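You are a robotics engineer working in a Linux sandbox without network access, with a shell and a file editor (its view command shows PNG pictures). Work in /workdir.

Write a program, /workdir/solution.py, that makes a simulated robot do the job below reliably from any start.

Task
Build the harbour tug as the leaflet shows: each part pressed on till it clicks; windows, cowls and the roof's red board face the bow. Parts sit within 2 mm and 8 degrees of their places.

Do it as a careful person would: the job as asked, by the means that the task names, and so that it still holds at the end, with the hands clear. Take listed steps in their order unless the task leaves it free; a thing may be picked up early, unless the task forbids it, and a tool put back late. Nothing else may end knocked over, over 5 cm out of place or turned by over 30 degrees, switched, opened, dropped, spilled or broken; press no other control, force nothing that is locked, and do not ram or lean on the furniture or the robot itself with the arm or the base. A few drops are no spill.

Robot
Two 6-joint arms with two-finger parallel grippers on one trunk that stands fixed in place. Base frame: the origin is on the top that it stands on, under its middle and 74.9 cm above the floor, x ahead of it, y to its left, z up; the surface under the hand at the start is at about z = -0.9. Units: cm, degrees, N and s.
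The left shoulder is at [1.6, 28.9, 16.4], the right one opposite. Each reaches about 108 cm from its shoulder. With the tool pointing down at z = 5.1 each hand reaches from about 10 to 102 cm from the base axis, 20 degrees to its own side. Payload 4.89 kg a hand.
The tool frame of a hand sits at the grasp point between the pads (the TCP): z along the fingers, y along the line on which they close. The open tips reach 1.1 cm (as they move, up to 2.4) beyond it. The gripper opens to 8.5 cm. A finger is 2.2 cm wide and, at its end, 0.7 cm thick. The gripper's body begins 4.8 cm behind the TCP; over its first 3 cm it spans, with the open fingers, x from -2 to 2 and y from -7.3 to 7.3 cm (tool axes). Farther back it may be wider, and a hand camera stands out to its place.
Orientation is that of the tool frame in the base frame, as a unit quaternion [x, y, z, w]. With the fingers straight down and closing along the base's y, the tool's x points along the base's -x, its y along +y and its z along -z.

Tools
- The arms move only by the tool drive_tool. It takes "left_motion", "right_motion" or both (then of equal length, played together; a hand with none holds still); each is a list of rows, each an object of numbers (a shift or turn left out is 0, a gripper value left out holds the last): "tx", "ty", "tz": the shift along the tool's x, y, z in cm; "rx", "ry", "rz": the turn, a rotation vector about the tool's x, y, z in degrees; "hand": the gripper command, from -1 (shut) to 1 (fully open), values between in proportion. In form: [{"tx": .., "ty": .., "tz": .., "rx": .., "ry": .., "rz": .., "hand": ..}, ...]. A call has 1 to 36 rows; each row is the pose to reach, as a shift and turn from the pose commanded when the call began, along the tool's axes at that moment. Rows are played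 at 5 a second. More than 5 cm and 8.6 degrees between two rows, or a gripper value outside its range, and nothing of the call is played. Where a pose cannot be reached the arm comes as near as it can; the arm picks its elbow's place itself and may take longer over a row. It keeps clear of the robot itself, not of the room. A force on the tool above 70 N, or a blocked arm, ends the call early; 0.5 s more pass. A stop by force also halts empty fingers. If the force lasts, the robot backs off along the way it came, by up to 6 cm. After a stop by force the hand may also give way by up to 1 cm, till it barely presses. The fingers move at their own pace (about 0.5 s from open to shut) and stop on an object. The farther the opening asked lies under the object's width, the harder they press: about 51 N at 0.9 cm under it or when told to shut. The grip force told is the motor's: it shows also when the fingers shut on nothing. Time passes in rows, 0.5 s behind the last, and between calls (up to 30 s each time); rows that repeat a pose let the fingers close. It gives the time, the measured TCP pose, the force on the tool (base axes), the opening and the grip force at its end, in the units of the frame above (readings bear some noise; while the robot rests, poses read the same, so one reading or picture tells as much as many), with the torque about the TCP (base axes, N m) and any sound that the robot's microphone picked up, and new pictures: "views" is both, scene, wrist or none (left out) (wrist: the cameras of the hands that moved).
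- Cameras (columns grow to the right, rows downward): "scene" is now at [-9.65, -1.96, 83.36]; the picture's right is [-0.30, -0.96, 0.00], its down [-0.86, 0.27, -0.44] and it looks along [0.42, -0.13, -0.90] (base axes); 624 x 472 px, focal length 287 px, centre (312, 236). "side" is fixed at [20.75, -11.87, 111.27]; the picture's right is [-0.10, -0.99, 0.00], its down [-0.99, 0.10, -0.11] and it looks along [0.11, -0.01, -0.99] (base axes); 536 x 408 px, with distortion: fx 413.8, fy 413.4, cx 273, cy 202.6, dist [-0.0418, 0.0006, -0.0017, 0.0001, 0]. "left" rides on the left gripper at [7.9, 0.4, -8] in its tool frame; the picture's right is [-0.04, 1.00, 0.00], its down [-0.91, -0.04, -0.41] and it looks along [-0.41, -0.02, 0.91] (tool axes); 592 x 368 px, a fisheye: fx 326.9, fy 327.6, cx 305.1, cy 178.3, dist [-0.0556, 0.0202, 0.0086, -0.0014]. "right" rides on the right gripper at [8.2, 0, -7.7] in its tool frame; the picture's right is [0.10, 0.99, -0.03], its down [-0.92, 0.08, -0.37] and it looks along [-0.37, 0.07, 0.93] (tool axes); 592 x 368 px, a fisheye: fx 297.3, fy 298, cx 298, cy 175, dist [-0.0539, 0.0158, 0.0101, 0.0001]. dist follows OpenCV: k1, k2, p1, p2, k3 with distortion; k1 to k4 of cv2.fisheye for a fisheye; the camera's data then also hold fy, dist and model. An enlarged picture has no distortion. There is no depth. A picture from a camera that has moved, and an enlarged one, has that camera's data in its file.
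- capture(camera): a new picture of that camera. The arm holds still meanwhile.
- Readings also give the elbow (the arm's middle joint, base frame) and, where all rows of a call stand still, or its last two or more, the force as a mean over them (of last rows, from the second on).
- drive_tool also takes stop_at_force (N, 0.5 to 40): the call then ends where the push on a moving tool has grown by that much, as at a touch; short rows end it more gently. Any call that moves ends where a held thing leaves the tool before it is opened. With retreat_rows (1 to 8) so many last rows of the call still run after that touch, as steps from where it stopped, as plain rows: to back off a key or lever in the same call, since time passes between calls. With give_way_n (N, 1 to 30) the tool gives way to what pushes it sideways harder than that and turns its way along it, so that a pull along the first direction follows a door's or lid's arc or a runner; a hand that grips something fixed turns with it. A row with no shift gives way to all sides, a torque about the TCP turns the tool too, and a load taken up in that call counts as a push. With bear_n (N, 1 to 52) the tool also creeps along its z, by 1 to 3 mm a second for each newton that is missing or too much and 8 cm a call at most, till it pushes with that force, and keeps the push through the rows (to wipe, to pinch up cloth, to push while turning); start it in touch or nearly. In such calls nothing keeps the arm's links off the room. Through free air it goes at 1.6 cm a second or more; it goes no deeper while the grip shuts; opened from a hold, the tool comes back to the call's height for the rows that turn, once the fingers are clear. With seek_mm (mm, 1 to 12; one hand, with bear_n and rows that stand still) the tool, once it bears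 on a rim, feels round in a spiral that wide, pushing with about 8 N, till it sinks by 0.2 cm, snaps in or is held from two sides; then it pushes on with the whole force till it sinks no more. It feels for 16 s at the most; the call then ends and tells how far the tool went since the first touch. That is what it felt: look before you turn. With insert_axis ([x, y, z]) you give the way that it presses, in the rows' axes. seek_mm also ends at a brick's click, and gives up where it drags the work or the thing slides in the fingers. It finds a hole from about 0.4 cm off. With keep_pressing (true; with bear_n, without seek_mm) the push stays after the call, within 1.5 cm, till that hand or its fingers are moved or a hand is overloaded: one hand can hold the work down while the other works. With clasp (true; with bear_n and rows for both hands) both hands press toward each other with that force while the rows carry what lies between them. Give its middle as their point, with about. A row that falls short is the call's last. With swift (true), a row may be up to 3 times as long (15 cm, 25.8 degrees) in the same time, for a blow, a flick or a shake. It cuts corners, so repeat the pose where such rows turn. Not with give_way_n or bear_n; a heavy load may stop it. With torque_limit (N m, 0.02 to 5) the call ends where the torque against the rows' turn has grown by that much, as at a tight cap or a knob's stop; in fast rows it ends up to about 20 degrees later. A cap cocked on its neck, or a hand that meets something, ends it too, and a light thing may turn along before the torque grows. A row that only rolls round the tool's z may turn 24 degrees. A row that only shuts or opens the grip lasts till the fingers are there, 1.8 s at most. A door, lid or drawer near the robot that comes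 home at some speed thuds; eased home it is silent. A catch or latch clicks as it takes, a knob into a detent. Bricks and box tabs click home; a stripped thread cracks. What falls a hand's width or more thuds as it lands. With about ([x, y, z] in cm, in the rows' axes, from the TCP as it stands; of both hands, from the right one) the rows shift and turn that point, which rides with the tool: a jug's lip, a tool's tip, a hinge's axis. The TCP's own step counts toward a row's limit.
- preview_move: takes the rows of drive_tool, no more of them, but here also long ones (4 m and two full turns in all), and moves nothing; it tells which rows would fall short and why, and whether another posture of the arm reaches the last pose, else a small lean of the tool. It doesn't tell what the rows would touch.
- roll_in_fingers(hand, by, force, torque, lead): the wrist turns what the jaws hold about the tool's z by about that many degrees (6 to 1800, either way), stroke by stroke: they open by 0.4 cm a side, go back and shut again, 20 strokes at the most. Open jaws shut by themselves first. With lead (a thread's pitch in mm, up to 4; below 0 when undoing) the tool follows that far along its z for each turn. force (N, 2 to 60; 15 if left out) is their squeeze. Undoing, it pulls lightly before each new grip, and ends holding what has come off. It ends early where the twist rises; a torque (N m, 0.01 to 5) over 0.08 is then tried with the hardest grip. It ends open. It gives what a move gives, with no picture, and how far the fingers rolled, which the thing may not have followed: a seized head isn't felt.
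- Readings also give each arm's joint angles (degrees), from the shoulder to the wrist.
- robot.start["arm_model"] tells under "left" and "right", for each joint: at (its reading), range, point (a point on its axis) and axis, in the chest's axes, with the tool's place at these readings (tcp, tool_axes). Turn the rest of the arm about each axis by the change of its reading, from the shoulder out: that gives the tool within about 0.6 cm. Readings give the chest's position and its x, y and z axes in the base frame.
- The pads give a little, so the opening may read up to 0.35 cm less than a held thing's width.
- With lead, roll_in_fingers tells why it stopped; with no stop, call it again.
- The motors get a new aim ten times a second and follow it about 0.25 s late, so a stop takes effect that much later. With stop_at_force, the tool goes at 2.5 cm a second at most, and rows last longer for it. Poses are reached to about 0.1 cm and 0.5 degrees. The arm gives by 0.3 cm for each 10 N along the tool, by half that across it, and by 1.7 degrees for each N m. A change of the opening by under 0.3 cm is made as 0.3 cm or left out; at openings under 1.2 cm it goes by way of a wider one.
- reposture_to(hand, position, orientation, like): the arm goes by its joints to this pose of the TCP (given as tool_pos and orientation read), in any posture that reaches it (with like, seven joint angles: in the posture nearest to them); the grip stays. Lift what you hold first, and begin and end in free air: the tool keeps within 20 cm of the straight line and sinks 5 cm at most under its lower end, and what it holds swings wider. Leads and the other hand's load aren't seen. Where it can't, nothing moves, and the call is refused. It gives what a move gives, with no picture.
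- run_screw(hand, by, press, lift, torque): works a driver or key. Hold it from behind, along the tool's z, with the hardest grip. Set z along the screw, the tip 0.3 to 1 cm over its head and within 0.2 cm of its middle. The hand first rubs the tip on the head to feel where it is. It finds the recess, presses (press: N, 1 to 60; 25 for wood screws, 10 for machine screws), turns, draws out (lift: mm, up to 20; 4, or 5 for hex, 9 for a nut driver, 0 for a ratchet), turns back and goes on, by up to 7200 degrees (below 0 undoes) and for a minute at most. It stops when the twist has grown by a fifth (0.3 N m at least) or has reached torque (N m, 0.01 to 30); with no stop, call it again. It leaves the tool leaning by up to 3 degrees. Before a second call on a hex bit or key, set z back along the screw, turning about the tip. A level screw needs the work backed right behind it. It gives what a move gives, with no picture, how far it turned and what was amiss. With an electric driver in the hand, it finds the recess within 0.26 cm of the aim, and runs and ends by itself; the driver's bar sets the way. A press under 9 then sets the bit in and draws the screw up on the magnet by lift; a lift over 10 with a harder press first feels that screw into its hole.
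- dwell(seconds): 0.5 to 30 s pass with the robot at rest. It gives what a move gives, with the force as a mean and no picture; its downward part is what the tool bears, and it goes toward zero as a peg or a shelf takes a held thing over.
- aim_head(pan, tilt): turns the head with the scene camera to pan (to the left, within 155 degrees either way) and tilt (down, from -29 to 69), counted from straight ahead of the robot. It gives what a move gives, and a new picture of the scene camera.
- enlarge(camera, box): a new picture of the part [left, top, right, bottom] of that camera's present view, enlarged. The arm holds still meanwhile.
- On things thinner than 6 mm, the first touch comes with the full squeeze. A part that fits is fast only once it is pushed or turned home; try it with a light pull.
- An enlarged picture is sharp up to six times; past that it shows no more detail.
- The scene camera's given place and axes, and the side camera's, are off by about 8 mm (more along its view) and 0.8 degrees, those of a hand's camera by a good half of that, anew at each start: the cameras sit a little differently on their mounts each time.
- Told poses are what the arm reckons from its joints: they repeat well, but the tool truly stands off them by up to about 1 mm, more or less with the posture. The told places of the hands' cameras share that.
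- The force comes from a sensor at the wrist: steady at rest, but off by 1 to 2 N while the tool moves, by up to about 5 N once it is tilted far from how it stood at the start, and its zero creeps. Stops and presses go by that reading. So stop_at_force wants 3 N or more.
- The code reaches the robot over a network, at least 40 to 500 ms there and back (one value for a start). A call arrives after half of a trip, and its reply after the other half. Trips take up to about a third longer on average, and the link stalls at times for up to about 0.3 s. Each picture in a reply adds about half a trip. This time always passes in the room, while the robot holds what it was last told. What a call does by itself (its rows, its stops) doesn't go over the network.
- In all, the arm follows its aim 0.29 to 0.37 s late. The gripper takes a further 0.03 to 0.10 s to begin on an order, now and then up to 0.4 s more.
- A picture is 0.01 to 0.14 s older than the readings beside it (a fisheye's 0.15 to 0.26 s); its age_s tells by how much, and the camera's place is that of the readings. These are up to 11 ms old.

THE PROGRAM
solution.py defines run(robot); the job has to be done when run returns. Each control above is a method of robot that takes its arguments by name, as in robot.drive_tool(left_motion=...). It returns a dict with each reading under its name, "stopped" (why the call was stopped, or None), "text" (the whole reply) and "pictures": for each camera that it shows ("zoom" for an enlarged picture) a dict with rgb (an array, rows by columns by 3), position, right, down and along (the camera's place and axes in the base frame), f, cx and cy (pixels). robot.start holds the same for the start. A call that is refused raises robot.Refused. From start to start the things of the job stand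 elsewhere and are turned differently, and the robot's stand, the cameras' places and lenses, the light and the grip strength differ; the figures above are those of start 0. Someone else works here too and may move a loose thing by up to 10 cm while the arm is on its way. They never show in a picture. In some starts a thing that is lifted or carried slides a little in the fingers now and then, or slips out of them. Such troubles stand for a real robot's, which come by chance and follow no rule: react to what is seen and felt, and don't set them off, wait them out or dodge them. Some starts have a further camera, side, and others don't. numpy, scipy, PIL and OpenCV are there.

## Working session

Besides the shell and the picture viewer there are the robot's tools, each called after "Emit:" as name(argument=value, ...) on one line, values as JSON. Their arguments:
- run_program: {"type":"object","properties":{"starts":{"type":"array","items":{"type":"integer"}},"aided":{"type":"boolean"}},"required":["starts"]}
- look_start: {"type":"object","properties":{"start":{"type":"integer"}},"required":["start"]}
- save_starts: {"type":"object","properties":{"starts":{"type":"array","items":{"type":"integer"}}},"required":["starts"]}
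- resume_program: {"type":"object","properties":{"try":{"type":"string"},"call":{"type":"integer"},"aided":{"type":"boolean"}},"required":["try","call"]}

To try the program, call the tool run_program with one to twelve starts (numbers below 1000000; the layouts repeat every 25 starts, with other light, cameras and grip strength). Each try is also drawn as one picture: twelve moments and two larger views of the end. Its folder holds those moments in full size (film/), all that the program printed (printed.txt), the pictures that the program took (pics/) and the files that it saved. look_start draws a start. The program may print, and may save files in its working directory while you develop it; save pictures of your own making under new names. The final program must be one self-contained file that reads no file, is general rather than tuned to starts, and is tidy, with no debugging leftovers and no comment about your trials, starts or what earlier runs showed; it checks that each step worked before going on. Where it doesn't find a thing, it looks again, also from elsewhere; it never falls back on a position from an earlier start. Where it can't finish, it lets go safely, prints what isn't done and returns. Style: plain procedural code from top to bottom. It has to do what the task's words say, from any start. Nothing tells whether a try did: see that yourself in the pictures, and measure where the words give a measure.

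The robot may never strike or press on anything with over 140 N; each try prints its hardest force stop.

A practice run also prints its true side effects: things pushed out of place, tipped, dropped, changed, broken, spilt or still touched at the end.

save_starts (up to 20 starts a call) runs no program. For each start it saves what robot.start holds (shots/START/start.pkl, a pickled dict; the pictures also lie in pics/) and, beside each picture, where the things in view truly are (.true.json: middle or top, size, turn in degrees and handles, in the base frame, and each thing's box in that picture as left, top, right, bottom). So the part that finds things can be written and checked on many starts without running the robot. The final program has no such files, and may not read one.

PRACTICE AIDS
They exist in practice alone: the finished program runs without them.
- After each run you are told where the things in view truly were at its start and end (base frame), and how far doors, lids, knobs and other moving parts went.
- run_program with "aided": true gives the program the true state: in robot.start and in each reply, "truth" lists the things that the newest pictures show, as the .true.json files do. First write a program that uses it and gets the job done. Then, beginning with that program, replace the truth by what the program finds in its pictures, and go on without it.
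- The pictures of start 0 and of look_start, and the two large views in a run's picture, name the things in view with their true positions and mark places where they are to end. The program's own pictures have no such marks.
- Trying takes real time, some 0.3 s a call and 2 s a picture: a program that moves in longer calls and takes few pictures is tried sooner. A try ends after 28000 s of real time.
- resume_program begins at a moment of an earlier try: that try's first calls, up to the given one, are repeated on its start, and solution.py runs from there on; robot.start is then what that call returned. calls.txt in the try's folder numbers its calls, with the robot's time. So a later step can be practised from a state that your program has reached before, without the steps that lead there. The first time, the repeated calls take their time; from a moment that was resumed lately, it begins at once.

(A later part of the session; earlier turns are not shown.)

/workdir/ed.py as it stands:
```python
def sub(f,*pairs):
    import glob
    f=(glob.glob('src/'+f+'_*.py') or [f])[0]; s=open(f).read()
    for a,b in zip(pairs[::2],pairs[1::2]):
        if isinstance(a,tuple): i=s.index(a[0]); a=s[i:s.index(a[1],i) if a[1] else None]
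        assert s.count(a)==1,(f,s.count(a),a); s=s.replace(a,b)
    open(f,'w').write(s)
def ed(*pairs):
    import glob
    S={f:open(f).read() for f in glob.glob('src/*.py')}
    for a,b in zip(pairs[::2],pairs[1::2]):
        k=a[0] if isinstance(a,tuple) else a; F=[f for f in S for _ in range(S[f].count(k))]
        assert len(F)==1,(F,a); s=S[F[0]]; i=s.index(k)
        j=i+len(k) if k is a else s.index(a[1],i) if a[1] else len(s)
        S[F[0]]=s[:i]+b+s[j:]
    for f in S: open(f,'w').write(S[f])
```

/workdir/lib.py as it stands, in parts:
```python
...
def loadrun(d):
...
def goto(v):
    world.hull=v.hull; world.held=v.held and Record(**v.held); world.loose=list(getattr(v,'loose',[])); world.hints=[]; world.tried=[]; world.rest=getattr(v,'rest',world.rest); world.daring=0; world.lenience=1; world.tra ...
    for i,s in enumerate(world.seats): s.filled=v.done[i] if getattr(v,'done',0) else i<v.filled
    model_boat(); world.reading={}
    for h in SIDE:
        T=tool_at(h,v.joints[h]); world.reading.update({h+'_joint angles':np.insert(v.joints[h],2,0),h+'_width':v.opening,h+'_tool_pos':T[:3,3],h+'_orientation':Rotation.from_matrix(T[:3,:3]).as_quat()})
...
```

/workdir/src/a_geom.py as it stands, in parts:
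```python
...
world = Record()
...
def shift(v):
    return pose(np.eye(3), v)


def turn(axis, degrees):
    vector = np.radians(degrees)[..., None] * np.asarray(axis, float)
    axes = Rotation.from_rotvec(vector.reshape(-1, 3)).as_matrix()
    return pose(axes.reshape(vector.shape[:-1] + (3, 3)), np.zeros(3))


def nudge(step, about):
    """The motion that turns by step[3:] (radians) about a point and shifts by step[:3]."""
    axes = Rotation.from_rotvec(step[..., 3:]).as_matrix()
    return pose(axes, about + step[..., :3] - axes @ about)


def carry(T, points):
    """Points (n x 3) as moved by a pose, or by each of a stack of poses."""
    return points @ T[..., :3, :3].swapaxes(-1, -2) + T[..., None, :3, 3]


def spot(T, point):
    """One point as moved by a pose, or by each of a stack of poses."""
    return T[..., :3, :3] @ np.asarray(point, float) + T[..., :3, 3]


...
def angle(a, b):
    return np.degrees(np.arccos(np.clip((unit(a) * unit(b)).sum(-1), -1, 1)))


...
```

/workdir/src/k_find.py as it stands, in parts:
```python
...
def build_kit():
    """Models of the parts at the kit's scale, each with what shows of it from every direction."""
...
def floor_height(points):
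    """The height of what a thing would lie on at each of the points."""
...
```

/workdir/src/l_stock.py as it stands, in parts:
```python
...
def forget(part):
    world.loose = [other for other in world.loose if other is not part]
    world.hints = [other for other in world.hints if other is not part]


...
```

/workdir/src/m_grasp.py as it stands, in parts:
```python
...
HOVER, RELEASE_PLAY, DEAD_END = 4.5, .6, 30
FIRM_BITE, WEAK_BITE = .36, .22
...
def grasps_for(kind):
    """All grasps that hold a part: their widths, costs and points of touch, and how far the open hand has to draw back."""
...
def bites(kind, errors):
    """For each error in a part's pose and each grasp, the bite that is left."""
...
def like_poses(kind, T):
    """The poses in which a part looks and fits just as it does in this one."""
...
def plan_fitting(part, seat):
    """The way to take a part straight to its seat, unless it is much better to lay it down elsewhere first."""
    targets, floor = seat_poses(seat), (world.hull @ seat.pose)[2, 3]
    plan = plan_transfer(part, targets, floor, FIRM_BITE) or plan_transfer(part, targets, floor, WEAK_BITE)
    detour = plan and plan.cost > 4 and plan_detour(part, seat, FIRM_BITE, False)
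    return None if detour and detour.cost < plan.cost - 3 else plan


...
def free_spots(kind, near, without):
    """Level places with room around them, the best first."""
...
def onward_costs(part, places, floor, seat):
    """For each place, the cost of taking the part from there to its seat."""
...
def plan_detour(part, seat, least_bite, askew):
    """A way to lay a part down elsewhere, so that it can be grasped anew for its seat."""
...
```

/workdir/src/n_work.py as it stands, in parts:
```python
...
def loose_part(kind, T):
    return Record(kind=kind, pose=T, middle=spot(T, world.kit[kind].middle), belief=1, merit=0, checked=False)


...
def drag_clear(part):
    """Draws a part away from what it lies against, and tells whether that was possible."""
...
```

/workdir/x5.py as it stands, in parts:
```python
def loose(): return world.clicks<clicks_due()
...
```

```bash
cd /workdir && export OMP_NUM_THREADS=1 && cat > /tmp/e.py <<'EOF'
from ed import ed
ed('''    model, found = world.kit[kind], []
    for axis in (1, 0, 2)''','''    model, found = world.kit[kind], []
    side_count, tip_step = (27, .05) if model.radius < 2.2 else (15, .08)
    for axis in (1, 0, 2)''',
'np.linspace(-1, 1, 15)','np.linspace(-1, 1, side_count)',
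'v.max() + 1.6, .08)','v.max() + 1.6, tip_step)',
'& (up[..., 2] < -.15)','& (up[..., 2] < .02)',
('''    bottom = np.r_[part.middle[:2], carry(part.pose, model.corners)[:, 2].min()]
    rests.append''','''        targets = shift(.15 * Z) @ np.concatenate(places)'''),
'''    bottom = np.r_[part.middle[:2], carry(part.pose, model.corners)[:, 2].min()]
    as_it_lies = shift(Z - bottom) @ like_poses(part.kind, part.pose)[0]
    doubts = np.r_[.5 * spot(np.array(rests), model.middle)[:, 2], 3][:, None]
    for point in free_spots(part.kind, part.middle, part):
        places = shift(point) @ yaws @ np.array(rests + [as_it_lies])[:, None]
        costs = [onward_costs(part, turns, point[2], seat) for turns in places[:-1]] + [np.full(len(yaws), np.inf)]
        costs = np.minimum(costs, DEAD_END) + doubts
''',
'''    if not plan and drag_clear(part):
        return
''','''    if plan and plan.cost > DEAD_END / 2:
        plan = min(plan, plan_detour(part, seat, WEAK_BITE, False) or plan, key=lambda plan: plan.cost)
    if not plan and drag_clear(part):
        return
''')
EOF
PYTHONPATH=. python /tmp/e.py; cat > t67.py <<'EOF'
# offline planning loop: run dirs, kinds
from lib import *
rng=np.random.default_rng(int(sys.argv[3]) if len(sys.argv)>3 else 0)
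def noisy(kind,T,bias):
    m=world.kit[kind]; return loose_part(kind,nudge(np.r_[rng.normal(0,.1,2),bias+rng.normal(0,.02),rng.normal(0,.012,3)],spot(T,m.middle))@T)
def tag(kind,p):
    g=grasps_for(kind); k=np.abs(g.pose-p.grasp).sum((1,2)).argmin(); b=bites(kind,np.eye(4)[None])[0,k]
    return '%s%d/%d b%.2f c%.1f'%(p.hand[0],angle((p.source@p.grasp)[:3,2],-Z),angle((p.target@p.grasp)[:3,2],-Z),b,p.cost)
for d in sum((sorted(glob.glob('runs/'+x)) for x in sys.argv[1].split(',')),[]):
    V=loadrun(d); build_kit(); grasps_for.cache_clear()
    for v in V: v.rgb=None
    for n,seat in enumerate(world.seats):
        if sys.argv[2]!='all' and seat.kind not in sys.argv[2].split(','): continue
        v=next((v for v in V[30:] if sum(v.done)==n),None)
        if v is None: continue
        kind=seat.kind; m=world.kit[kind]
        for rest in m.rests:
            if rest[2,2]>.99: continue
            goto(v); world.held=None; world.loose=[p for p in world.loose if p.kind!=kind]
            spots=free_spots(kind,np.r_[30,rng.uniform(-40,40),0],None)
            part=noisy(kind,shift(spots[rng.integers(len(spots))])@turn(Z,rng.uniform(0,360))@rest,-.04); world.loose.append(part); out=[]; t=time.time(); good=False
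            for step in range(6):
                p=plan_fitting(part,seat)
                if p: out.append('FIT '+tag(kind,p)); good=True; break
                p=plan_detour(part,seat,FIRM_BITE,False)
                if p and p.cost>DEAD_END/2: p=min(p,plan_detour(part,seat,WEAK_BITE,False) or p,key=lambda p:p.cost)
                if not p: out.append('none'); break
                world.tried+=[(p.hand,p.source@p.grasp),(p.hand,p.target@p.grasp)]
                out.append(tag(kind,p)+' up%.0f'%p.target[2,2]); forget(part)
                c=carry(p.target,m.corners); part=noisy(kind,shift(-(c[:,2]-floor_height(c)).min()*Z)@p.target,-.04); world.loose.append(part)
            print('ok ' if good else 'BAD',d[5:],'%.3f'%world.scale,n,kind,'up%.0f'%rest[2,2],'|',' | '.join(out),'%ds'%(time.time()-t),flush=True)
EOF
python - <<'EOF'
from lib import *
world.scale=.98; build_kit(); print({k:round(float(m.radius),2) for k,m in world.kit.items()})
EOF
(timeout 500 python t67.py '055_start196,043_*' beacon > /tmp/a1.txt 2>&1 &) ; timeout 500 python t67.py '053_*' beacon > /tmp/a2.txt 2>&1; sleep 20; cat /tmp/a1.txt /tmp/a2.txt | cut -c1-220
```

```text
{'bollard': 1.27, 'life raft': 1.81, 'windlass': 2.26, 'hatch': 3.05, 'winch': 2.96, 'lifeboat': 3.0, 'deckhouse': 7.84, 'cowl': 2.03, 'red light': 1.31, 'green light': 1.31, 'wheelhouse': 3.39, 'smokestack': 2.62, 'roof': 3.62, 'crown': 1.66, 'beacon': 1.29, 'mast': 4.07}
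ok  055_start196 0.944 19 beacon up0 | FIT l0/89 b0.50 c3.7 0s
ok  055_start196 0.944 19 beacon up-1 | l44/45 b0.48 c4.9 up0 | FIT l0/89 b0.45 c4.2 6s
ok  043_start167 0.975 19 beacon up0 | FIT r0/90 b0.50 c3.4 0s
ok  043_start167 0.975 19 beacon up-1 | r53/37 b0.52 c4.1 up0 | FIT r0/90 b0.50 c3.3 4s
ok  043_start168 1.014 19 beacon up0 | FIT r0/90 b0.50 c3.0 0s
ok  043_start168 1.014 19 beacon up-1 | r51/37 b0.54 c3.4 up0 | FIT r0/90 b0.50 c3.0 4s
ok  043_start169 1.017 19 beacon up0 | r29/30 b0.42 c5.8 up0 | FIT r7/82 b0.40 c4.0 8s
ok  043_start169 1.017 19 beacon up-1 | l38/52 b0.53 c3.5 up0 | FIT r0/89 b0.50 c3.8 8s
ok  043_start170 0.961 19 beacon up0 | FIT r0/89 b0.50 c3.4 0s
ok  043_start170 0.961 19 beacon up-1 | l30/60 b0.48 c4.9 up0 | FIT l0/89 b0.50 c3.4 4s
ok  043_start171 0.943 19 beacon up0 | FIT r0/90 b0.50 c3.6 0s
ok  043_start171 0.943 19 beacon up-1 | r51/37 b0.46 c4.8 up0 | FIT l0/90 b0.50 c2.8 9s
ok  043_start172 0.951 19 beacon up0 | l0/0 b0.50 c3.1 up0 | l0/0 b0.50 c3.4 up0 | FIT r7/82 b0.35 c4.9 18s
ok  043_start172 0.951 19 beacon up-1 | l36/52 b0.50 c3.6 up0 | FIT r0/90 b0.50 c3.7 4s
ok  043_start173 1.010 19 beacon up0 | FIT r0/90 b0.50 c3.8 0s
ok  043_start173 1.010 19 beacon up-1 | r59/30 b0.54 c3.8 up0 | FIT r0/90 b0.50 c3.1 4s
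ok  043_start174 1.009 19 beacon up0 | FIT r0/90 b0.50 c3.7 0s
ok  043_start174 1.009 19 beacon up-1 | l60/30 b0.54 c5.1 up0 | FIT r0/90 b0.50 c3.3 4s
ok  043_start175 1.002 19 beacon up0 | FIT l61/30 b0.29 c4.0 3s
ok  043_start175 1.002 19 beacon up-1 | l36/52 b0.54 c3.5 up0 | FIT r0/90 b0.50 c3.5 4s
ok  043_start177 1.021 19 beacon up0 | FIT l0/89 b0.50 c3.6 0s
ok  043_start177 1.021 19 beacon up-1 | l36/52 b0.53 c3.3 up0 | FIT l0/89 b0.50 c2.7 4s
ok  043_start178 1.006 19 beacon up0 | r0/0 b0.50 c2.7 up0 | FIT r0/90 b0.50 c3.8 6s
ok  043_start178 1.006 19 beacon up-1 | r53/37 b0.54 c3.7 up0 | FIT r0/90 b0.50 c2.8 4s
ok  053_start179 0.997 19 beacon up0 | l38/37 b0.41 c5.8 up0 | FIT l7/82 b0.39 c4.3 5s
ok  053_start179 0.997 19 beacon up-1 | r53/37 b0.54 c3.7 up0 | FIT r0/90 b0.50 c3.0 4s
ok  053_start180 0.967 19 beacon up0 | FIT l0/89 b0.50 c2.7 0s
ok  053_start180 0.967 19 beacon up-1 | l37/52 b0.49 c3.7 up0 | FIT l0/89 b0.50 c2.9 8s
ok  053_start181 0.958 19 beacon up0 | l0/0 b0.50 c4.8 up0 | FIT r7/82 b0.31 c5.4 7s
ok  053_start181 0.958 19 beacon up-1 | l59/30 b0.54 c6.6 up0 | l0/0 b0.50 c1.3 up0 | FIT r0/90 b0.50 c3.8 14s
ok  053_start182 0.956 19 beacon up0 | FIT r0/90 b0.50 c3.0 0s
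ok  053_start182 0.956 19 beacon up-1 | l37/52 b0.52 c3.3 up0 | FIT r0/90 b0.50 c3.3 5s
ok  053_start183 1.017 19 beacon up0 | FIT l6/82 b0.40 c3.1 0s
ok  053_start183 1.017 19 beacon up-1 | r44/45 b0.54 c3.4 up0 | FIT r0/89 b0.50 c2.7 4s
ok  053_start184 1.010 19 beacon up0 | FIT r0/89 b0.50 c3.3 0s
ok  053_start184 1.010 19 beacon up-1 | l51/37 b0.54 c3.3 up0 | FIT r0/89 b0.50 c3.5 6s
ok  053_start185 1.003 19 beacon up0 | FIT r0/90 b0.50 c3.1 0s
ok  053_start185 1.003 19 beacon up-1 | l36/52 b0.54 c4.3 up0 | FIT l0/89 b0.50 c2.8 5s
ok  053_start186 0.965 19 beacon up0 | FIT r0/89 b0.50 c3.7 0s
ok  053_start186 0.965 19 beacon up-1 | r37/52 b0.47 c3.5 up0 | FIT r0/89 b0.50 c3.1 11s
ok  053_start187 0.986 19 beacon up0 | FIT r1/89 b0.50 c3.3 0s
ok  053_start187 0.986 19 beacon up-1 | l44/45 b0.54 c3.5 up0 | FIT r0/89 b0.50 c3.8 4s
ok  053_start188 0.975 19 beacon up0 | FIT r1/90 b0.50 c3.7 0s
ok  053_start188 0.975 19 beacon up-1 | l46/45 b0.49 c4.6 up0 | FIT r7/82 b0.40 c4.7 6s
ok  053_start189 0.993 19 beacon up0 | l20/30 b0.52 c7.2 up0 | FIT l7/82 b0.41 c4.0 4s
ok  053_start189 0.993 19 beacon up-1 | r38/52 b0.54 c8.3 up0 | r14/15 b0.44 c4.0 up0 | FIT l0/89 b0.50 c3.4 10s
ok  053_start190 1.012 19 beacon up0 | FIT r0/90 b0.50 c3.6 0s
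ok  053_start190 1.012 19 beacon up-1 | l59/30 b0.54 c3.4 up0 | FIT r5/82 b0.48 c3.1 9s
```

```bash
cd /workdir && export OMP_NUM_THREADS=1; (timeout 1500 python t67.py '055_start196,043_start172' all > /tmp/a1.txt 2>&1 &) ; grep -A8 "SEAT 19" runs/055_start196/out.txt | cut -c1-160
```

```text
=====SEAT 19 beacon call 774 cpu 150
 #775 1724.2 travel<use<look l 15 [42.19, 44.0, 31.92] F [-0.1, -0.8, -0.2] w 0.0
 #776 1728.9 travel<look<inspect r 18 [43.78, -13.73, 11.61] F [0.6, 0.6, 0.4] w 8.52
photo 154 look<inspect<locate right [ 43.86 -14.86   0.46] [ 44.03 -22.34  17.03] [ 15.   2. 125. 130.  80. -75.] cpu 151
 #778 1732.1 travel<look<inspect r 10 [42.85, -6.74, 7.95] F [0.1, 0.6, 0.3] w 8.52
photo 155 look<inspect<locate right [ 43.86 -14.86   0.46] [47.77 -8.09 16.75] [ 39.  27.  97.  98. 113. -78.] cpu 151
INSPECT beacon [ 43.86 -14.86   0.46] -> [('beacon', array([ 43.87, -14.88,   0.46]), np.float64(0.86), 0.65)]
PLAN fit none beacon [ 43.87 -14.88   0.46] [-0.72 -0.69  0.  ]
PLAN detour beacon [ 43.87 -14.88   0.46] up [-0.72 -0.69  0.  ] r 0/0 c3.0 play 1.2 slant 0.0 w 1.32 from [ 44.25 -14.64   2.45] to [ 43.97 -18.85   3.61]
```

```bash
cd /workdir && ls && wc -l src/*.py && tail -5 /tmp/a1.txt; grep -vc ^ok /tmp/a1.txt; pgrep -af t67
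```

```text
__pycache__
ba.py
ba2.py
base.py
bites.pkl
bites2.pkl
cases.json
cnt.py
d7.pkl
dev0.py
dev1.py
dev2.py
dump.py
ed.py
ex.py
ex2.py
ex3.py
ex4.py
ex5.py
exbase.py
f.sh
fitkit.py
keep
kin.py
kit0.py
kitfit.pkl
lib.py
mk.sh
mkx.py
mock.py
ov.py
p0.txt
pics
pops.py
runs
shots
showlog.py
sm.py
solution.py
src
start0
t1.py
t10.py
t11.py
t12.py
t13.py
t14.py
t15.py
t16.py
t17.py
t18.py
t19.py
t2.py
t20.py
t21.py
t22.py
t23.py
t24.py
t25.py
t26.py
t27.py
t28.py
t29.py
t3.py
t30.py
t31.py
t32.py
t33.py
t34.py
t35.py
t36.py
t37.py
t38.py
t39.py
t4.py
t40.py
t41.py
t42.py
t43.py
t44.py
t45.py
t46.py
t47.py
t48.py
t49.py
t5.py
t50.py
t51.py
t52.py
t53.py
t54.py
t55.py
t56.py
t57.py
t58.py
t59.py
t6.py
t60.py
t61.py
t62.py
t63.py
t64.py
t65.py
t66.py
t67.py
t7.py
t8.py
t9.py
tints0.pkl
tints1.pkl
tints2.pkl
util.py
vw.py
x1.py
x10.py
x11.py
x2.py
x3.py
x4.py
x5.py
x6.py
x7.py
x8.py
x9.py
xs.py
    94 src/a_geom.py
    41 src/b_shapes.py
    88 src/c_kit.py
    54 src/d_model.py
   104 src/e_edges.py
   166 src/f_arm.py
    69 src/g_room.py
   234 src/h_move.py
   257 src/i_look.py
   169 src/j_colour.py
   250 src/k_find.py
   124 src/l_stock.py
   251 src/m_grasp.py
   515 src/n_work.py
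  2416 total
ok  055_start196 0.944 1 bollard up-1 | l37/56 b0.50 c4.5 up0 | FIT r55/30 b0.47 c2.4 12s
ok  055_start196 0.944 2 bollard up0 | FIT l48/37 b0.43 c1.4 0s
ok  055_start196 0.944 2 bollard up-1 | r36/56 b0.51 c3.4 up0 | FIT r3/82 b0.48 c2.4 5s
ok  055_start196 0.944 3 life raft up0 | FIT l44/45 b0.53 c0.4 1s
ok  055_start196 0.944 3 life raft up0 | r1/0 b0.71 c-0.5 up0 | FIT r52/37 b0.50 c0.3 7s
0
16768 timeout 1500 python t67.py 055_start196,043_start172 all
```

```bash
cd /workdir && cat mk.sh mkx.py x10.py t67.py; diff -r keep/src_h src
```

```text
#!/bin/bash
cd /workdir; (echo "import os; os.environ['OMP_NUM_THREADS']=os.environ['OPENBLAS_NUM_THREADS']='1'"; cat src/[a-z]_*.py dev0.py dev1.py $@) > solution.py; python -m py_compile solution.py && python -m pyflakes solution.py 2>/dev/null | head
# usage: mkx.py RUN photo_n script.py : solution.py for resume_program, with the world as it was at that photo
import sys,pickle,base64,zlib,subprocess
D=pickle.load(open('runs/%s/log.pkl'%sys.argv[1],'rb')); v=D.pop('log')[int(sys.argv[2])]
D.update(hull=v['hull'],loose=v['loose'],hints=[],tried=[],rest=v['rest'],daring=0,lenience=1,trail={'left':[],'right':[]},held=None,dropped=None,clicks=v['filled'])
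for s,f in zip(D['seats'],v['done']): s.filled=f
open('/tmp/x.py','w').write('''
import base64,zlib
STATE=%r
def run(robot):
    vars(world).update(pickle.loads(zlib.decompress(base64.b64decode(STATE)))); world.robot=Spy(robot); world.reading=robot.start
    world.robot.start=dict(robot.start,pictures={h:robot.capture(camera=h)['pictures'][h] for h in SIDE})
    model_boat(); build_kit()
    try: experiment()
    except Exception: P(traceback.format_exc())
    dump()
'''%base64.b64encode(zlib.compress(pickle.dumps(D)))+open(sys.argv[3]).read())
subprocess.run(['./mk.sh','/tmp/x.py'])
def experiment():
    fill(next(s for s in world.seats if not s.filled))
# offline planning loop: run dirs, kinds
from lib import *
rng=np.random.default_rng(int(sys.argv[3]) if len(sys.argv)>3 else 0)
def noisy(kind,T,bias):
    m=world.kit[kind]; return loose_part(kind,nudge(np.r_[rng.normal(0,.1,2),bias+rng.normal(0,.02),rng.normal(0,.012,3)],spot(T,m.middle))@T)
def tag(kind,p):
    g=grasps_for(kind); k=np.abs(g.pose-p.grasp).sum((1,2)).argmin(); b=bites(kind,np.eye(4)[None])[0,k]
    return '%s%d/%d b%.2f c%.1f'%(p.hand[0],angle((p.source@p.grasp)[:3,2],-Z),angle((p.target@p.grasp)[:3,2],-Z),b,p.cost)
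for d in sum((sorted(glob.glob('runs/'+x)) for x in sys.argv[1].split(',')),[]):
    V=loadrun(d); build_kit(); grasps_for.cache_clear()
    for v in V: v.rgb=None
    for n,seat in enumerate(world.seats):
        if sys.argv[2]!='all' and seat.kind not in sys.argv[2].split(','): continue
        v=next((v for v in V[30:] if sum(v.done)==n),None)
        if v is None: continue
        kind=seat.kind; m=world.kit[kind]
        for rest in m.rests:
            if rest[2,2]>.99: continue
            goto(v); world.held=None; world.loose=[p for p in world.loose if p.kind!=kind]
            spots=free_spots(kind,np.r_[30,rng.uniform(-40,40),0],None)
            part=noisy(kind,shift(spots[rng.integers(len(spots))])@turn(Z,rng.uniform(0,360))@rest,-.04); world.loose.append(part); out=[]; t=time.time(); good=False
            for step in range(6):
                p=plan_fitting(part,seat)
                if p: out.append('FIT '+tag(kind,p)); good=True; break
                p=plan_detour(part,seat,FIRM_BITE,False)
                if p and p.cost>DEAD_END/2: p=min(p,plan_detour(part,seat,WEAK_BITE,False) or p,key=lambda p:p.cost)
                if not p: out.append('none'); break
                world.tried+=[(p.hand,p.source@p.grasp),(p.hand,p.target@p.grasp)]
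                out.append(tag(kind,p)+' up%.0f'%p.target[2,2]); forget(part)
                c=carry(p.target,m.corners); part=noisy(kind,shift(-(c[:,2]-floor_height(c)).min()*Z)@p.target,-.04); world.loose.append(part)
            print('ok ' if good else 'BAD',d[5:],'%.3f'%world.scale,n,kind,'up%.0f'%rest[2,2],'|',' | '.join(out),'%ds'%(time.time()-t),flush=True)
diff -r keep/src_h/m_grasp.py src/m_grasp.py
29a30
>     side_count, tip_step = (27, .05) if model.radius < 2.2 else (15, .08)
34,35c35,36
<             sides = (u.max() + u.min()) / 2 + np.linspace(-1, 1, 15) * (np.ptp(u) / 2 + .8)
<             tips = np.arange(v.min() + .3, v.max() + 1.6, .08)
---
>             sides = (u.max() + u.min()) / 2 + np.linspace(-1, 1, side_count) * (np.ptp(u) / 2 + .8)
>             tips = np.arange(v.min() + .3, v.max() + 1.6, tip_step)
86c87
<     clear = (up[..., 3] - tip_drop(up, np.float32(grasps.width)) > np.reshape(floors, (-1, 1)) + .07) & (up[..., 2] < -.15)
---
>     clear = (up[..., 3] - tip_drop(up, np.float32(grasps.width)) > np.reshape(floors, (-1, 1)) + .07) & (up[..., 2] < .02)
228,230c229,230
<     rests.append(shift(Z - bottom) @ like_poses(part.kind, part.pose)[0])
<     doubts = .5 * spot(np.array(rests), model.middle)[:, 2:]
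<     doubts[-1] += 3
---
>     as_it_lies = shift(Z - bottom) @ like_poses(part.kind, part.pose)[0]
>     doubts = np.r_[.5 * spot(np.array(rests), model.middle)[:, 2], 3][:, None]
232,233c232,234
<         places = shift(point) @ yaws @ np.array(rests)[:, None]
<         costs = np.minimum([onward_costs(part, turns, point[2], seat) for turns in places], DEAD_END) + doubts
---
>         places = shift(point) @ yaws @ np.array(rests + [as_it_lies])[:, None]
>         costs = [onward_costs(part, turns, point[2], seat) for turns in places[:-1]] + [np.full(len(yaws), np.inf)]
>         costs = np.minimum(costs, DEAD_END) + doubts
diff -r keep/src_h/n_work.py src/n_work.py
385a386,387
>     if plan and plan.cost > DEAD_END / 2:
>         plan = min(plan, plan_detour(part, seat, WEAK_BITE, False) or plan, key=lambda plan: plan.cost)
```

```bash
cd /workdir && cat src/m_grasp.py
```

```text
# ---------------------------------------------------------------- choosing grasps
# A grasp is the tool's pose in the part's frame. Its bite is how far inside their edges the pads touch the part.

HOVER, RELEASE_PLAY, DEAD_END = 4.5, .6, 30
FIRM_BITE, WEAK_BITE = .36, .22


def grip_faces(model, count, axis):
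    """Per width at which the jaws can close along an axis, the points at which they touch the part."""
    faces = {}
    for number in np.argsort(-model.bounds[:count, 1, axis]):
        (colour, corners), planes = model.solids[number], np.split(model.planes, model.first_plane[1:])[number]
        corners = corners[corners[:, axis] > corners[:, axis].max() - .005]
        low, high = corners.min(0), corners.max(0)
        points = np.array(list(product(*(np.linspace(a, b, int(min((b - a) / .07, 24)) + 1) for a, b in zip(low, high)))))
        points = points[(points @ planes[:, :3].T + planes[:, 3]).max(1) < .008]
        opposite = (points * (1 - 2 * np.eye(3)[axis])) @ model.planes[:, :3].T + model.planes[:, 3]
        is_backed = (colour != 'peg') & (np.maximum.reduceat(opposite, model.first_plane, axis=1).min(1) < .05)
        points, span = points[is_backed | (axis == 2)], high[axis] * (1 if axis == 2 else 2)
        if len(points) and np.ptp(points, axis=0).max() > .3 and .54 < span < 6.6:
            width = next((w for w in faces if w - span < .12), span)
            faces[width] = np.vstack([faces.get(width, points[:0]), points])
    return faces


@lru_cache(maxsize=1)
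def grasps_for(kind):
    """All grasps that hold a part: their widths, costs and points of touch, and how far the open hand has to draw back."""
    model, found = world.kit[kind], []
    side_count, tip_step = (27, .05) if model.radius < 2.2 else (15, .08)
    for axis in (1, 0, 2) if KIT[kind][2] else (1, 2):
        for (width, contact), pitch in product(grip_faces(model, len(KIT[kind][0]), axis).items(), np.arange(0, 360, 7.5)):
            frame = (turn(Z, 90), np.eye(4), shift(width / 2 * Z) @ turn(X, 90))[axis] @ turn(Y, pitch)
            (u, _, v), (su, sy, sv) = carry(inv(frame), contact).T, carry(inv(frame), model.skin).T
            sides = (u.max() + u.min()) / 2 + np.linspace(-1, 1, side_count) * (np.ptp(u) / 2 + .8)
            tips = np.arange(v.min() + .3, v.max() + 1.6, tip_step)
            aside, behind = np.abs(u - sides[:, None]), tips[:, None] - v
            hold, touch = 0, np.inf
            for margin in (.05, .22, .45):
                across, along = aside < PAD_HALF - margin, (behind > margin) & (behind < PAD_LENGTH - 1)
                n, mu, mv, square = ((across * w) @ along.T for w in (1., u, v, u * u + v * v))
                mu, mv, square = np.array([mu, mv, square]) / np.maximum(n, 1)
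                hold += (n > 1) * (.3 + np.sqrt(np.clip(square - mu * mu - mv * mv, 0, .5))) / 3
                touch = np.where(n > 2, [mu, 0 * mu, mv], touch)
            bite = np.minimum(PAD_HALF - np.abs(touch[0] - sides[:, None]), tips - touch[2])
            aside, behind, wide = np.abs(su - sides[:, None]), tips[:, None] - sv, np.abs(sy) > width / 2 + .05
            blocked = sum(np.float32((aside < a) & which) @ np.float32(behind > b).T for a, b, which in
                          ((PAD_HALF + .12, -.12, wide), (2.3, PAD_LENGTH - .4, wide), (2.6, 6.6, True), (11, 9, True)))
            i, j = np.nonzero((bite > WEAK_BITE) & (blocked == 0))
            G = frame @ shift(np.c_[sides[i], 0 * i, tips[j] - tip_reach(width)])
            points = carry(frame, touch[:, i, j].T)
            cost = -3 * hold[i, j] + .3 * apart(points, 0) + .25 * np.abs(touch[0, i, j] - sides[i]) + .03 * (tips[j] - v.min())
            cost += .03 * width + 2 * (width < 1.12) + 2 * (axis == 2) + 3 * (width > 3) * (hold[i, j] < .5)
            cost += 12 * np.maximum(.45 - bite[i, j], 0)
            depth = np.minimum(tips[j] - sv.min(), HOVER) + .7
            found += [(G @ turn(Z, flip), np.full(len(G), width), cost, points, depth) for flip in (0, 180)]
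    return Record(**dict(zip(('pose', 'width', 'cost', 'touch', 'depth'), map(np.concatenate, zip(*found)))))


def bites(kind, errors):
    """For each error in a part's pose and each grasp, the bite that is left."""
    grasps = grasps_for(kind)
    sides = (.5, -.5) if KIT[kind][2] else [0]
    pads = grasps.touch + np.multiply.outer(sides, grasps.width[:, None] * grasps.pose[:, :3, 1])
    pads = np.einsum('...ni,nij->...nj', carry(errors, pads[:, None]) - grasps.pose[:, :3, 3], grasps.pose[:, :3, :3])
    return np.minimum(PAD_HALF - np.abs(pads[..., 0]), tip_reach(grasps.width) - pads[..., 2]).min(0)


def like_poses(kind, T):
    """The poses in which a part looks and fits just as it does in this one."""
    symmetry = KIT[kind][2]
    if symmetry:
        return T @ turn(Z, np.arange(0, 360, 360 / symmetry))
    rolls = np.arange(0, 360, 15) if abs(T[2, 2]) > .85 else np.array([0, -10, 10, -22, 22])
    return T @ turn(Z, np.degrees(np.arctan2(T[2, 1], T[2, 0])) + rolls)


def tip_drop(up, width):
    """How far the lowest corner of the fingers lies under the grasp point; up is given in the tool's axes."""
    return PAD_HALF * np.abs(up[..., 0]) + (width / 2 + .78) * np.abs(up[..., 1]) - tip_reach(width) * up[..., 2]


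def lean_costs(kind, places, floors):
    """For each place and each grasp, the cost of the hand's lean; endless where it would go through the floor."""
    grasps = grasps_for(kind)
    up = np.einsum('vi,nij->vnj', np.float32(places[:, 2]), np.float32(grasps.pose))
    clear = (up[..., 3] - tip_drop(up, np.float32(grasps.width)) > np.reshape(floors, (-1, 1)) + .07) & (up[..., 2] < .02)
    clear &= up[..., 3] + 10.4 * up[..., 0] - 7 * up[..., 2] > world.board[2, 3]
    return np.where(clear, 2 * np.square(1 + up[..., 2]) + .8 * np.abs(up[..., 0]) + 2 * np.abs(up[..., 1]), np.inf)


def backed(T, slant, distance):
    """A tool pose drawn back: straight up without slant, along the tool with a slant of 1."""
    return shift(np.asarray(distance)[..., None] * unit((1 - slant) * Z - slant * T[..., :3, 2])) @ T


def stance_costs(hand, kind, places, grasps, play, slants, fixed):
    """The cost of holding a part at each place with the grasp given for it, coming and going at the given slants."""
    T = places @ grasps.pose
    widths, depths = np.broadcast_to(grasps.width, len(T)), np.broadcast_to(grasps.depth, len(T))
    q = joints_for(hand, T)
    limits = np.minimum(q - JOINT_RANGE[:, 0], JOINT_RANGE[:, 1] - q).min(1)
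    costs = np.maximum(1 - limits / 15, 0) + ((q[:, 4] - 90) / 75) ** 4 + np.maximum(1 - q[:, 2] / 50, 0)
    costs += sum(1.5 * np.exp(-np.square((T - U) / (.5, .5, .5, 3)).sum((1, 2))) for other, U in world.tried if other == hand)
    costs = np.where(limits > 2, costs, np.inf)
    ways = [T] + [backed(T, slant, share * (depths if slant else HOVER)) for share in (1, .3) for slant in slants]
    room = .7 if places[0, 2, 3] > world.hull[2, 3] - .5 else .35
    for width, way in product(np.unique(widths), ways):
        k = np.flatnonzero((widths == width) & np.isfinite(costs))
        if len(k):
            along = joints_for(hand, way[k])
            load = np.concatenate([finger_boxes(width, width + play), grown(PALM, .3)])
            gaps = clearance(hand, along, load, fixed, room)
            own = box_gaps(inv(places[k]) @ way[k], finger_boxes(width + play, width + play), part_boxes(kind), .1)
            free = (gaps > .06) & (own > .05) & (np.abs(along - q[k]).max(1) < 30)
            costs[k] += np.where(free, 2 * np.square(room - gaps), np.inf)
    return costs


def try_stances(hand, kind, places, costs, play, slants, fixed, count):
    """Adds the stance's cost to a choice of the cheaper pairs of place and grasp, and rules out all the others."""
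    place, grasp = np.nonzero(np.isfinite(costs))
    rank = np.argsort(np.argsort(costs[place, grasp]))
    k = np.argsort((rank + 30) * RANDOM.random(len(rank)))[:4 * count]
    tried = np.full_like(costs, np.inf)
    if len(k):
        k = k[np.isfinite(joints_for(hand, places[place[k]] @ grasps_for(kind).pose[grasp[k]])[:, 0])][:count]
    if len(k):
        place, grasp = place[k], grasp[k]
        chosen = Record(**{name: values[grasp] for name, values in vars(grasps_for(kind)).items()})
        tried[place, grasp] = costs[place, grasp] + stance_costs(hand, kind, places[place], chosen, play, slants, fixed)
    return tried


def plan_transfer(part, targets, floor, least_bite, target_costs=0, askew=False):
    """The best way to take a loose part to one of the target poses in one grasp, if there is any.

    With askew, the jaws need not be square to the part, and turn it as they close.
    """
    kind, grasps, fixed = part.kind, grasps_for(part.kind), obstacles(part)
    sources = like_poses(kind, part.pose)[:1 if KIT[kind][2] else None]
    errors, rounds = np.eye(4)[None], [(1.2, 0, 600), (.55, 0, 2000), (.55, .75, 2000)]
    if askew:
        leans = [turn(turn(Z, bearing)[:3, 0], 13) for bearing in range(0, 360, 60)] + [np.eye(4)]
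        skews = shift(part.middle) @ np.concatenate(turn(Z, [[0], [-20], [20]]) @ np.array(leans)) @ shift(-part.middle)
        sources, errors = skews @ sources[0], inv(skews @ sources[0]) @ sources[0]
        rounds = [(1.8, 0, 2500), (1.8, .75, 2500)]
    taking = lean_costs(kind, sources, carry(part.pose, world.kit[kind].corners)[:, 2].min())
    taking += np.where(bites(kind, errors) > least_bite, 0, np.inf)
    putting = lean_costs(kind, targets, floor) + np.float32(np.reshape(target_costs, (-1, 1)))
    least = putting.min(0)
    taking += grasps.cost + least
    putting -= np.where(np.isfinite(least), least, 0)
    for play, slant, count in rounds:
        plans = []
        for hand in SIDE:
            take = try_stances(hand, kind, sources, taking, play, [slant], fixed, count)
            put = try_stances(hand, kind, targets, putting + take.min(0), RELEASE_PLAY, [0, 1], fixed, count)
            target, k = np.unravel_index(put.argmin(), put.shape)
            if np.isfinite(put.min()):
                plans.append(Record(hand=hand, source=sources[take[:, k].argmin()], target=targets[target], play=play,
                                    slant=slant, grasp=grasps.pose[k], width=grasps.width[k], depth=grasps.depth[k],
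                                    cost=put.min() + .03 * max(5 - SIDE[hand] * part.middle[1], 0)))
        if plans:
            return min(plans, key=lambda plan: plan.cost)
    return None


def seat_poses(seat):
    return like_poses(seat.kind, world.hull @ seat.pose)


def plan_fitting(part, seat):
    """The way to take a part straight to its seat, unless it is much better to lay it down elsewhere first."""
    targets, floor = seat_poses(seat), (world.hull @ seat.pose)[2, 3]
    plan = plan_transfer(part, targets, floor, FIRM_BITE) or plan_transfer(part, targets, floor, WEAK_BITE)
    detour = plan and plan.cost > 4 and plan_detour(part, seat, FIRM_BITE, False)
    return None if detour and detour.cost < plan.cost - 3 else plan


def plan_hold(part):
    """The best way to grasp a part where it stands, coming along the fingers."""
    grasps, sources, plans = grasps_for(part.kind), like_poses(part.kind, part.pose), []
    taking = lean_costs(part.kind, sources, part.pose[2, 3]) + grasps.cost
    for hand in SIDE:
        costs = try_stances(hand, part.kind, sources, taking, RELEASE_PLAY, [1], obstacles(part), 4000)
        source, k = np.unravel_index(costs.argmin(), costs.shape)
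        plans.append(Record(hand=hand, source=sources[source], play=RELEASE_PLAY, slant=1,
                            grasp=grasps.pose[k], width=grasps.width[k], depth=grasps.depth[k], cost=costs.min()))
    if all(np.isinf(plan.cost) for plan in plans):
        raise NoWay(f'the {part.kind} cannot be grasped')
    return min(plans, key=lambda plan: plan.cost)


def free_spots(kind, near, without):
    """Level places with room around them, the best first."""
    spots = carry(world.bench, np.array(list(product(range(-16, 20, 2), range(-40, 41, 2), [0.]))))
    ring = carry(turn(Z, np.arange(0, 360, 45)), (world.kit[kind].radius + 1) * X[None])
    floors = floor_height((spots + ring).reshape(-1, 3)).reshape(8, -1)
    spots[:, 2] = floors[0]
    fixed = obstacles(without)
    fixed = fixed[(carry(fixed, CORNERS)[..., 2].max(1) > carry(world.board, CORNERS)[:, 2].max() + .05)]
    room = point_gaps(spots + .5 * Z, np.concatenate([fixed, PLATES, TRUNK])).min(1) - world.kit[kind].radius
    merit = np.where((np.ptp(floors, axis=0) < .01) & (room > 1), np.minimum(room, 7) - .05 * apart(spots, near), -np.inf)
    best = []
    while len(best) < 4 and np.isfinite(merit.max()):
        best.append(spots[merit.argmax()])
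        merit[apart(spots, best[-1]) < 12] = -np.inf
    return best


def onward_costs(part, places, floor, seat):
    """For each place, the cost of taking the part from there to its seat."""
    kind, fixed, targets = part.kind, obstacles(part), seat_poses(seat)
    taking = lean_costs(kind, places[:1], floor) + grasps_for(kind).cost
    putting = lean_costs(kind, targets, (world.hull @ seat.pose)[2, 3]) + np.float32(taking)
    costs = []
    for hand in SIDE:
        put = try_stances(hand, kind, targets, putting, RELEASE_PLAY, [0, 1], fixed, 300).min(0)
        costs.append(try_stances(hand, kind, places, np.tile(put, (len(places), 1)), 1.2, [0], fixed, 300).min(1))
    return np.min(costs, axis=0)


def plan_detour(part, seat, least_bite, askew):
    """A way to lay a part down elsewhere, so that it can be grasped anew for its seat."""
    model, plans, yaws = world.kit[part.kind], [], turn(Z, np.arange(0, 360, 45))
    rests = [like_poses(part.kind, rest)[0] for rest in model.rests if rest[2, 2] > -.5]
    bottom = np.r_[part.middle[:2], carry(part.pose, model.corners)[:, 2].min()]
    as_it_lies = shift(Z - bottom) @ like_poses(part.kind, part.pose)[0]
    doubts = np.r_[.5 * spot(np.array(rests), model.middle)[:, 2], 3][:, None]
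    for point in free_spots(part.kind, part.middle, part):
        places = shift(point) @ yaws @ np.array(rests + [as_it_lies])[:, None]
        costs = [onward_costs(part, turns, point[2], seat) for turns in places[:-1]] + [np.full(len(yaws), np.inf)]
        costs = np.minimum(costs, DEAD_END) + doubts
        targets = shift(.15 * Z) @ np.concatenate(places)
        plans += filter(None, [plan_transfer(part, targets, point[2], least_bite, costs, askew)])
        if plans and plans[-1].cost < DEAD_END / 2:
            break
    return min(plans, key=lambda plan: plan.cost, default=None)


def list_seats():
    """The leaflet's places in the hull's frame, in the order of building."""
    seats, bases = [], {'hull': None}
    for kind, base, offset in sum(LEAFLET, []):
        under = bases[base].pose if bases[base] else np.eye(4)
        seats.append(Record(kind=kind, pose=under @ shift(np.multiply(offset, world.scale)), base=bases[base], filled=False))
        bases[kind] = seats[-1]
    return seats
```

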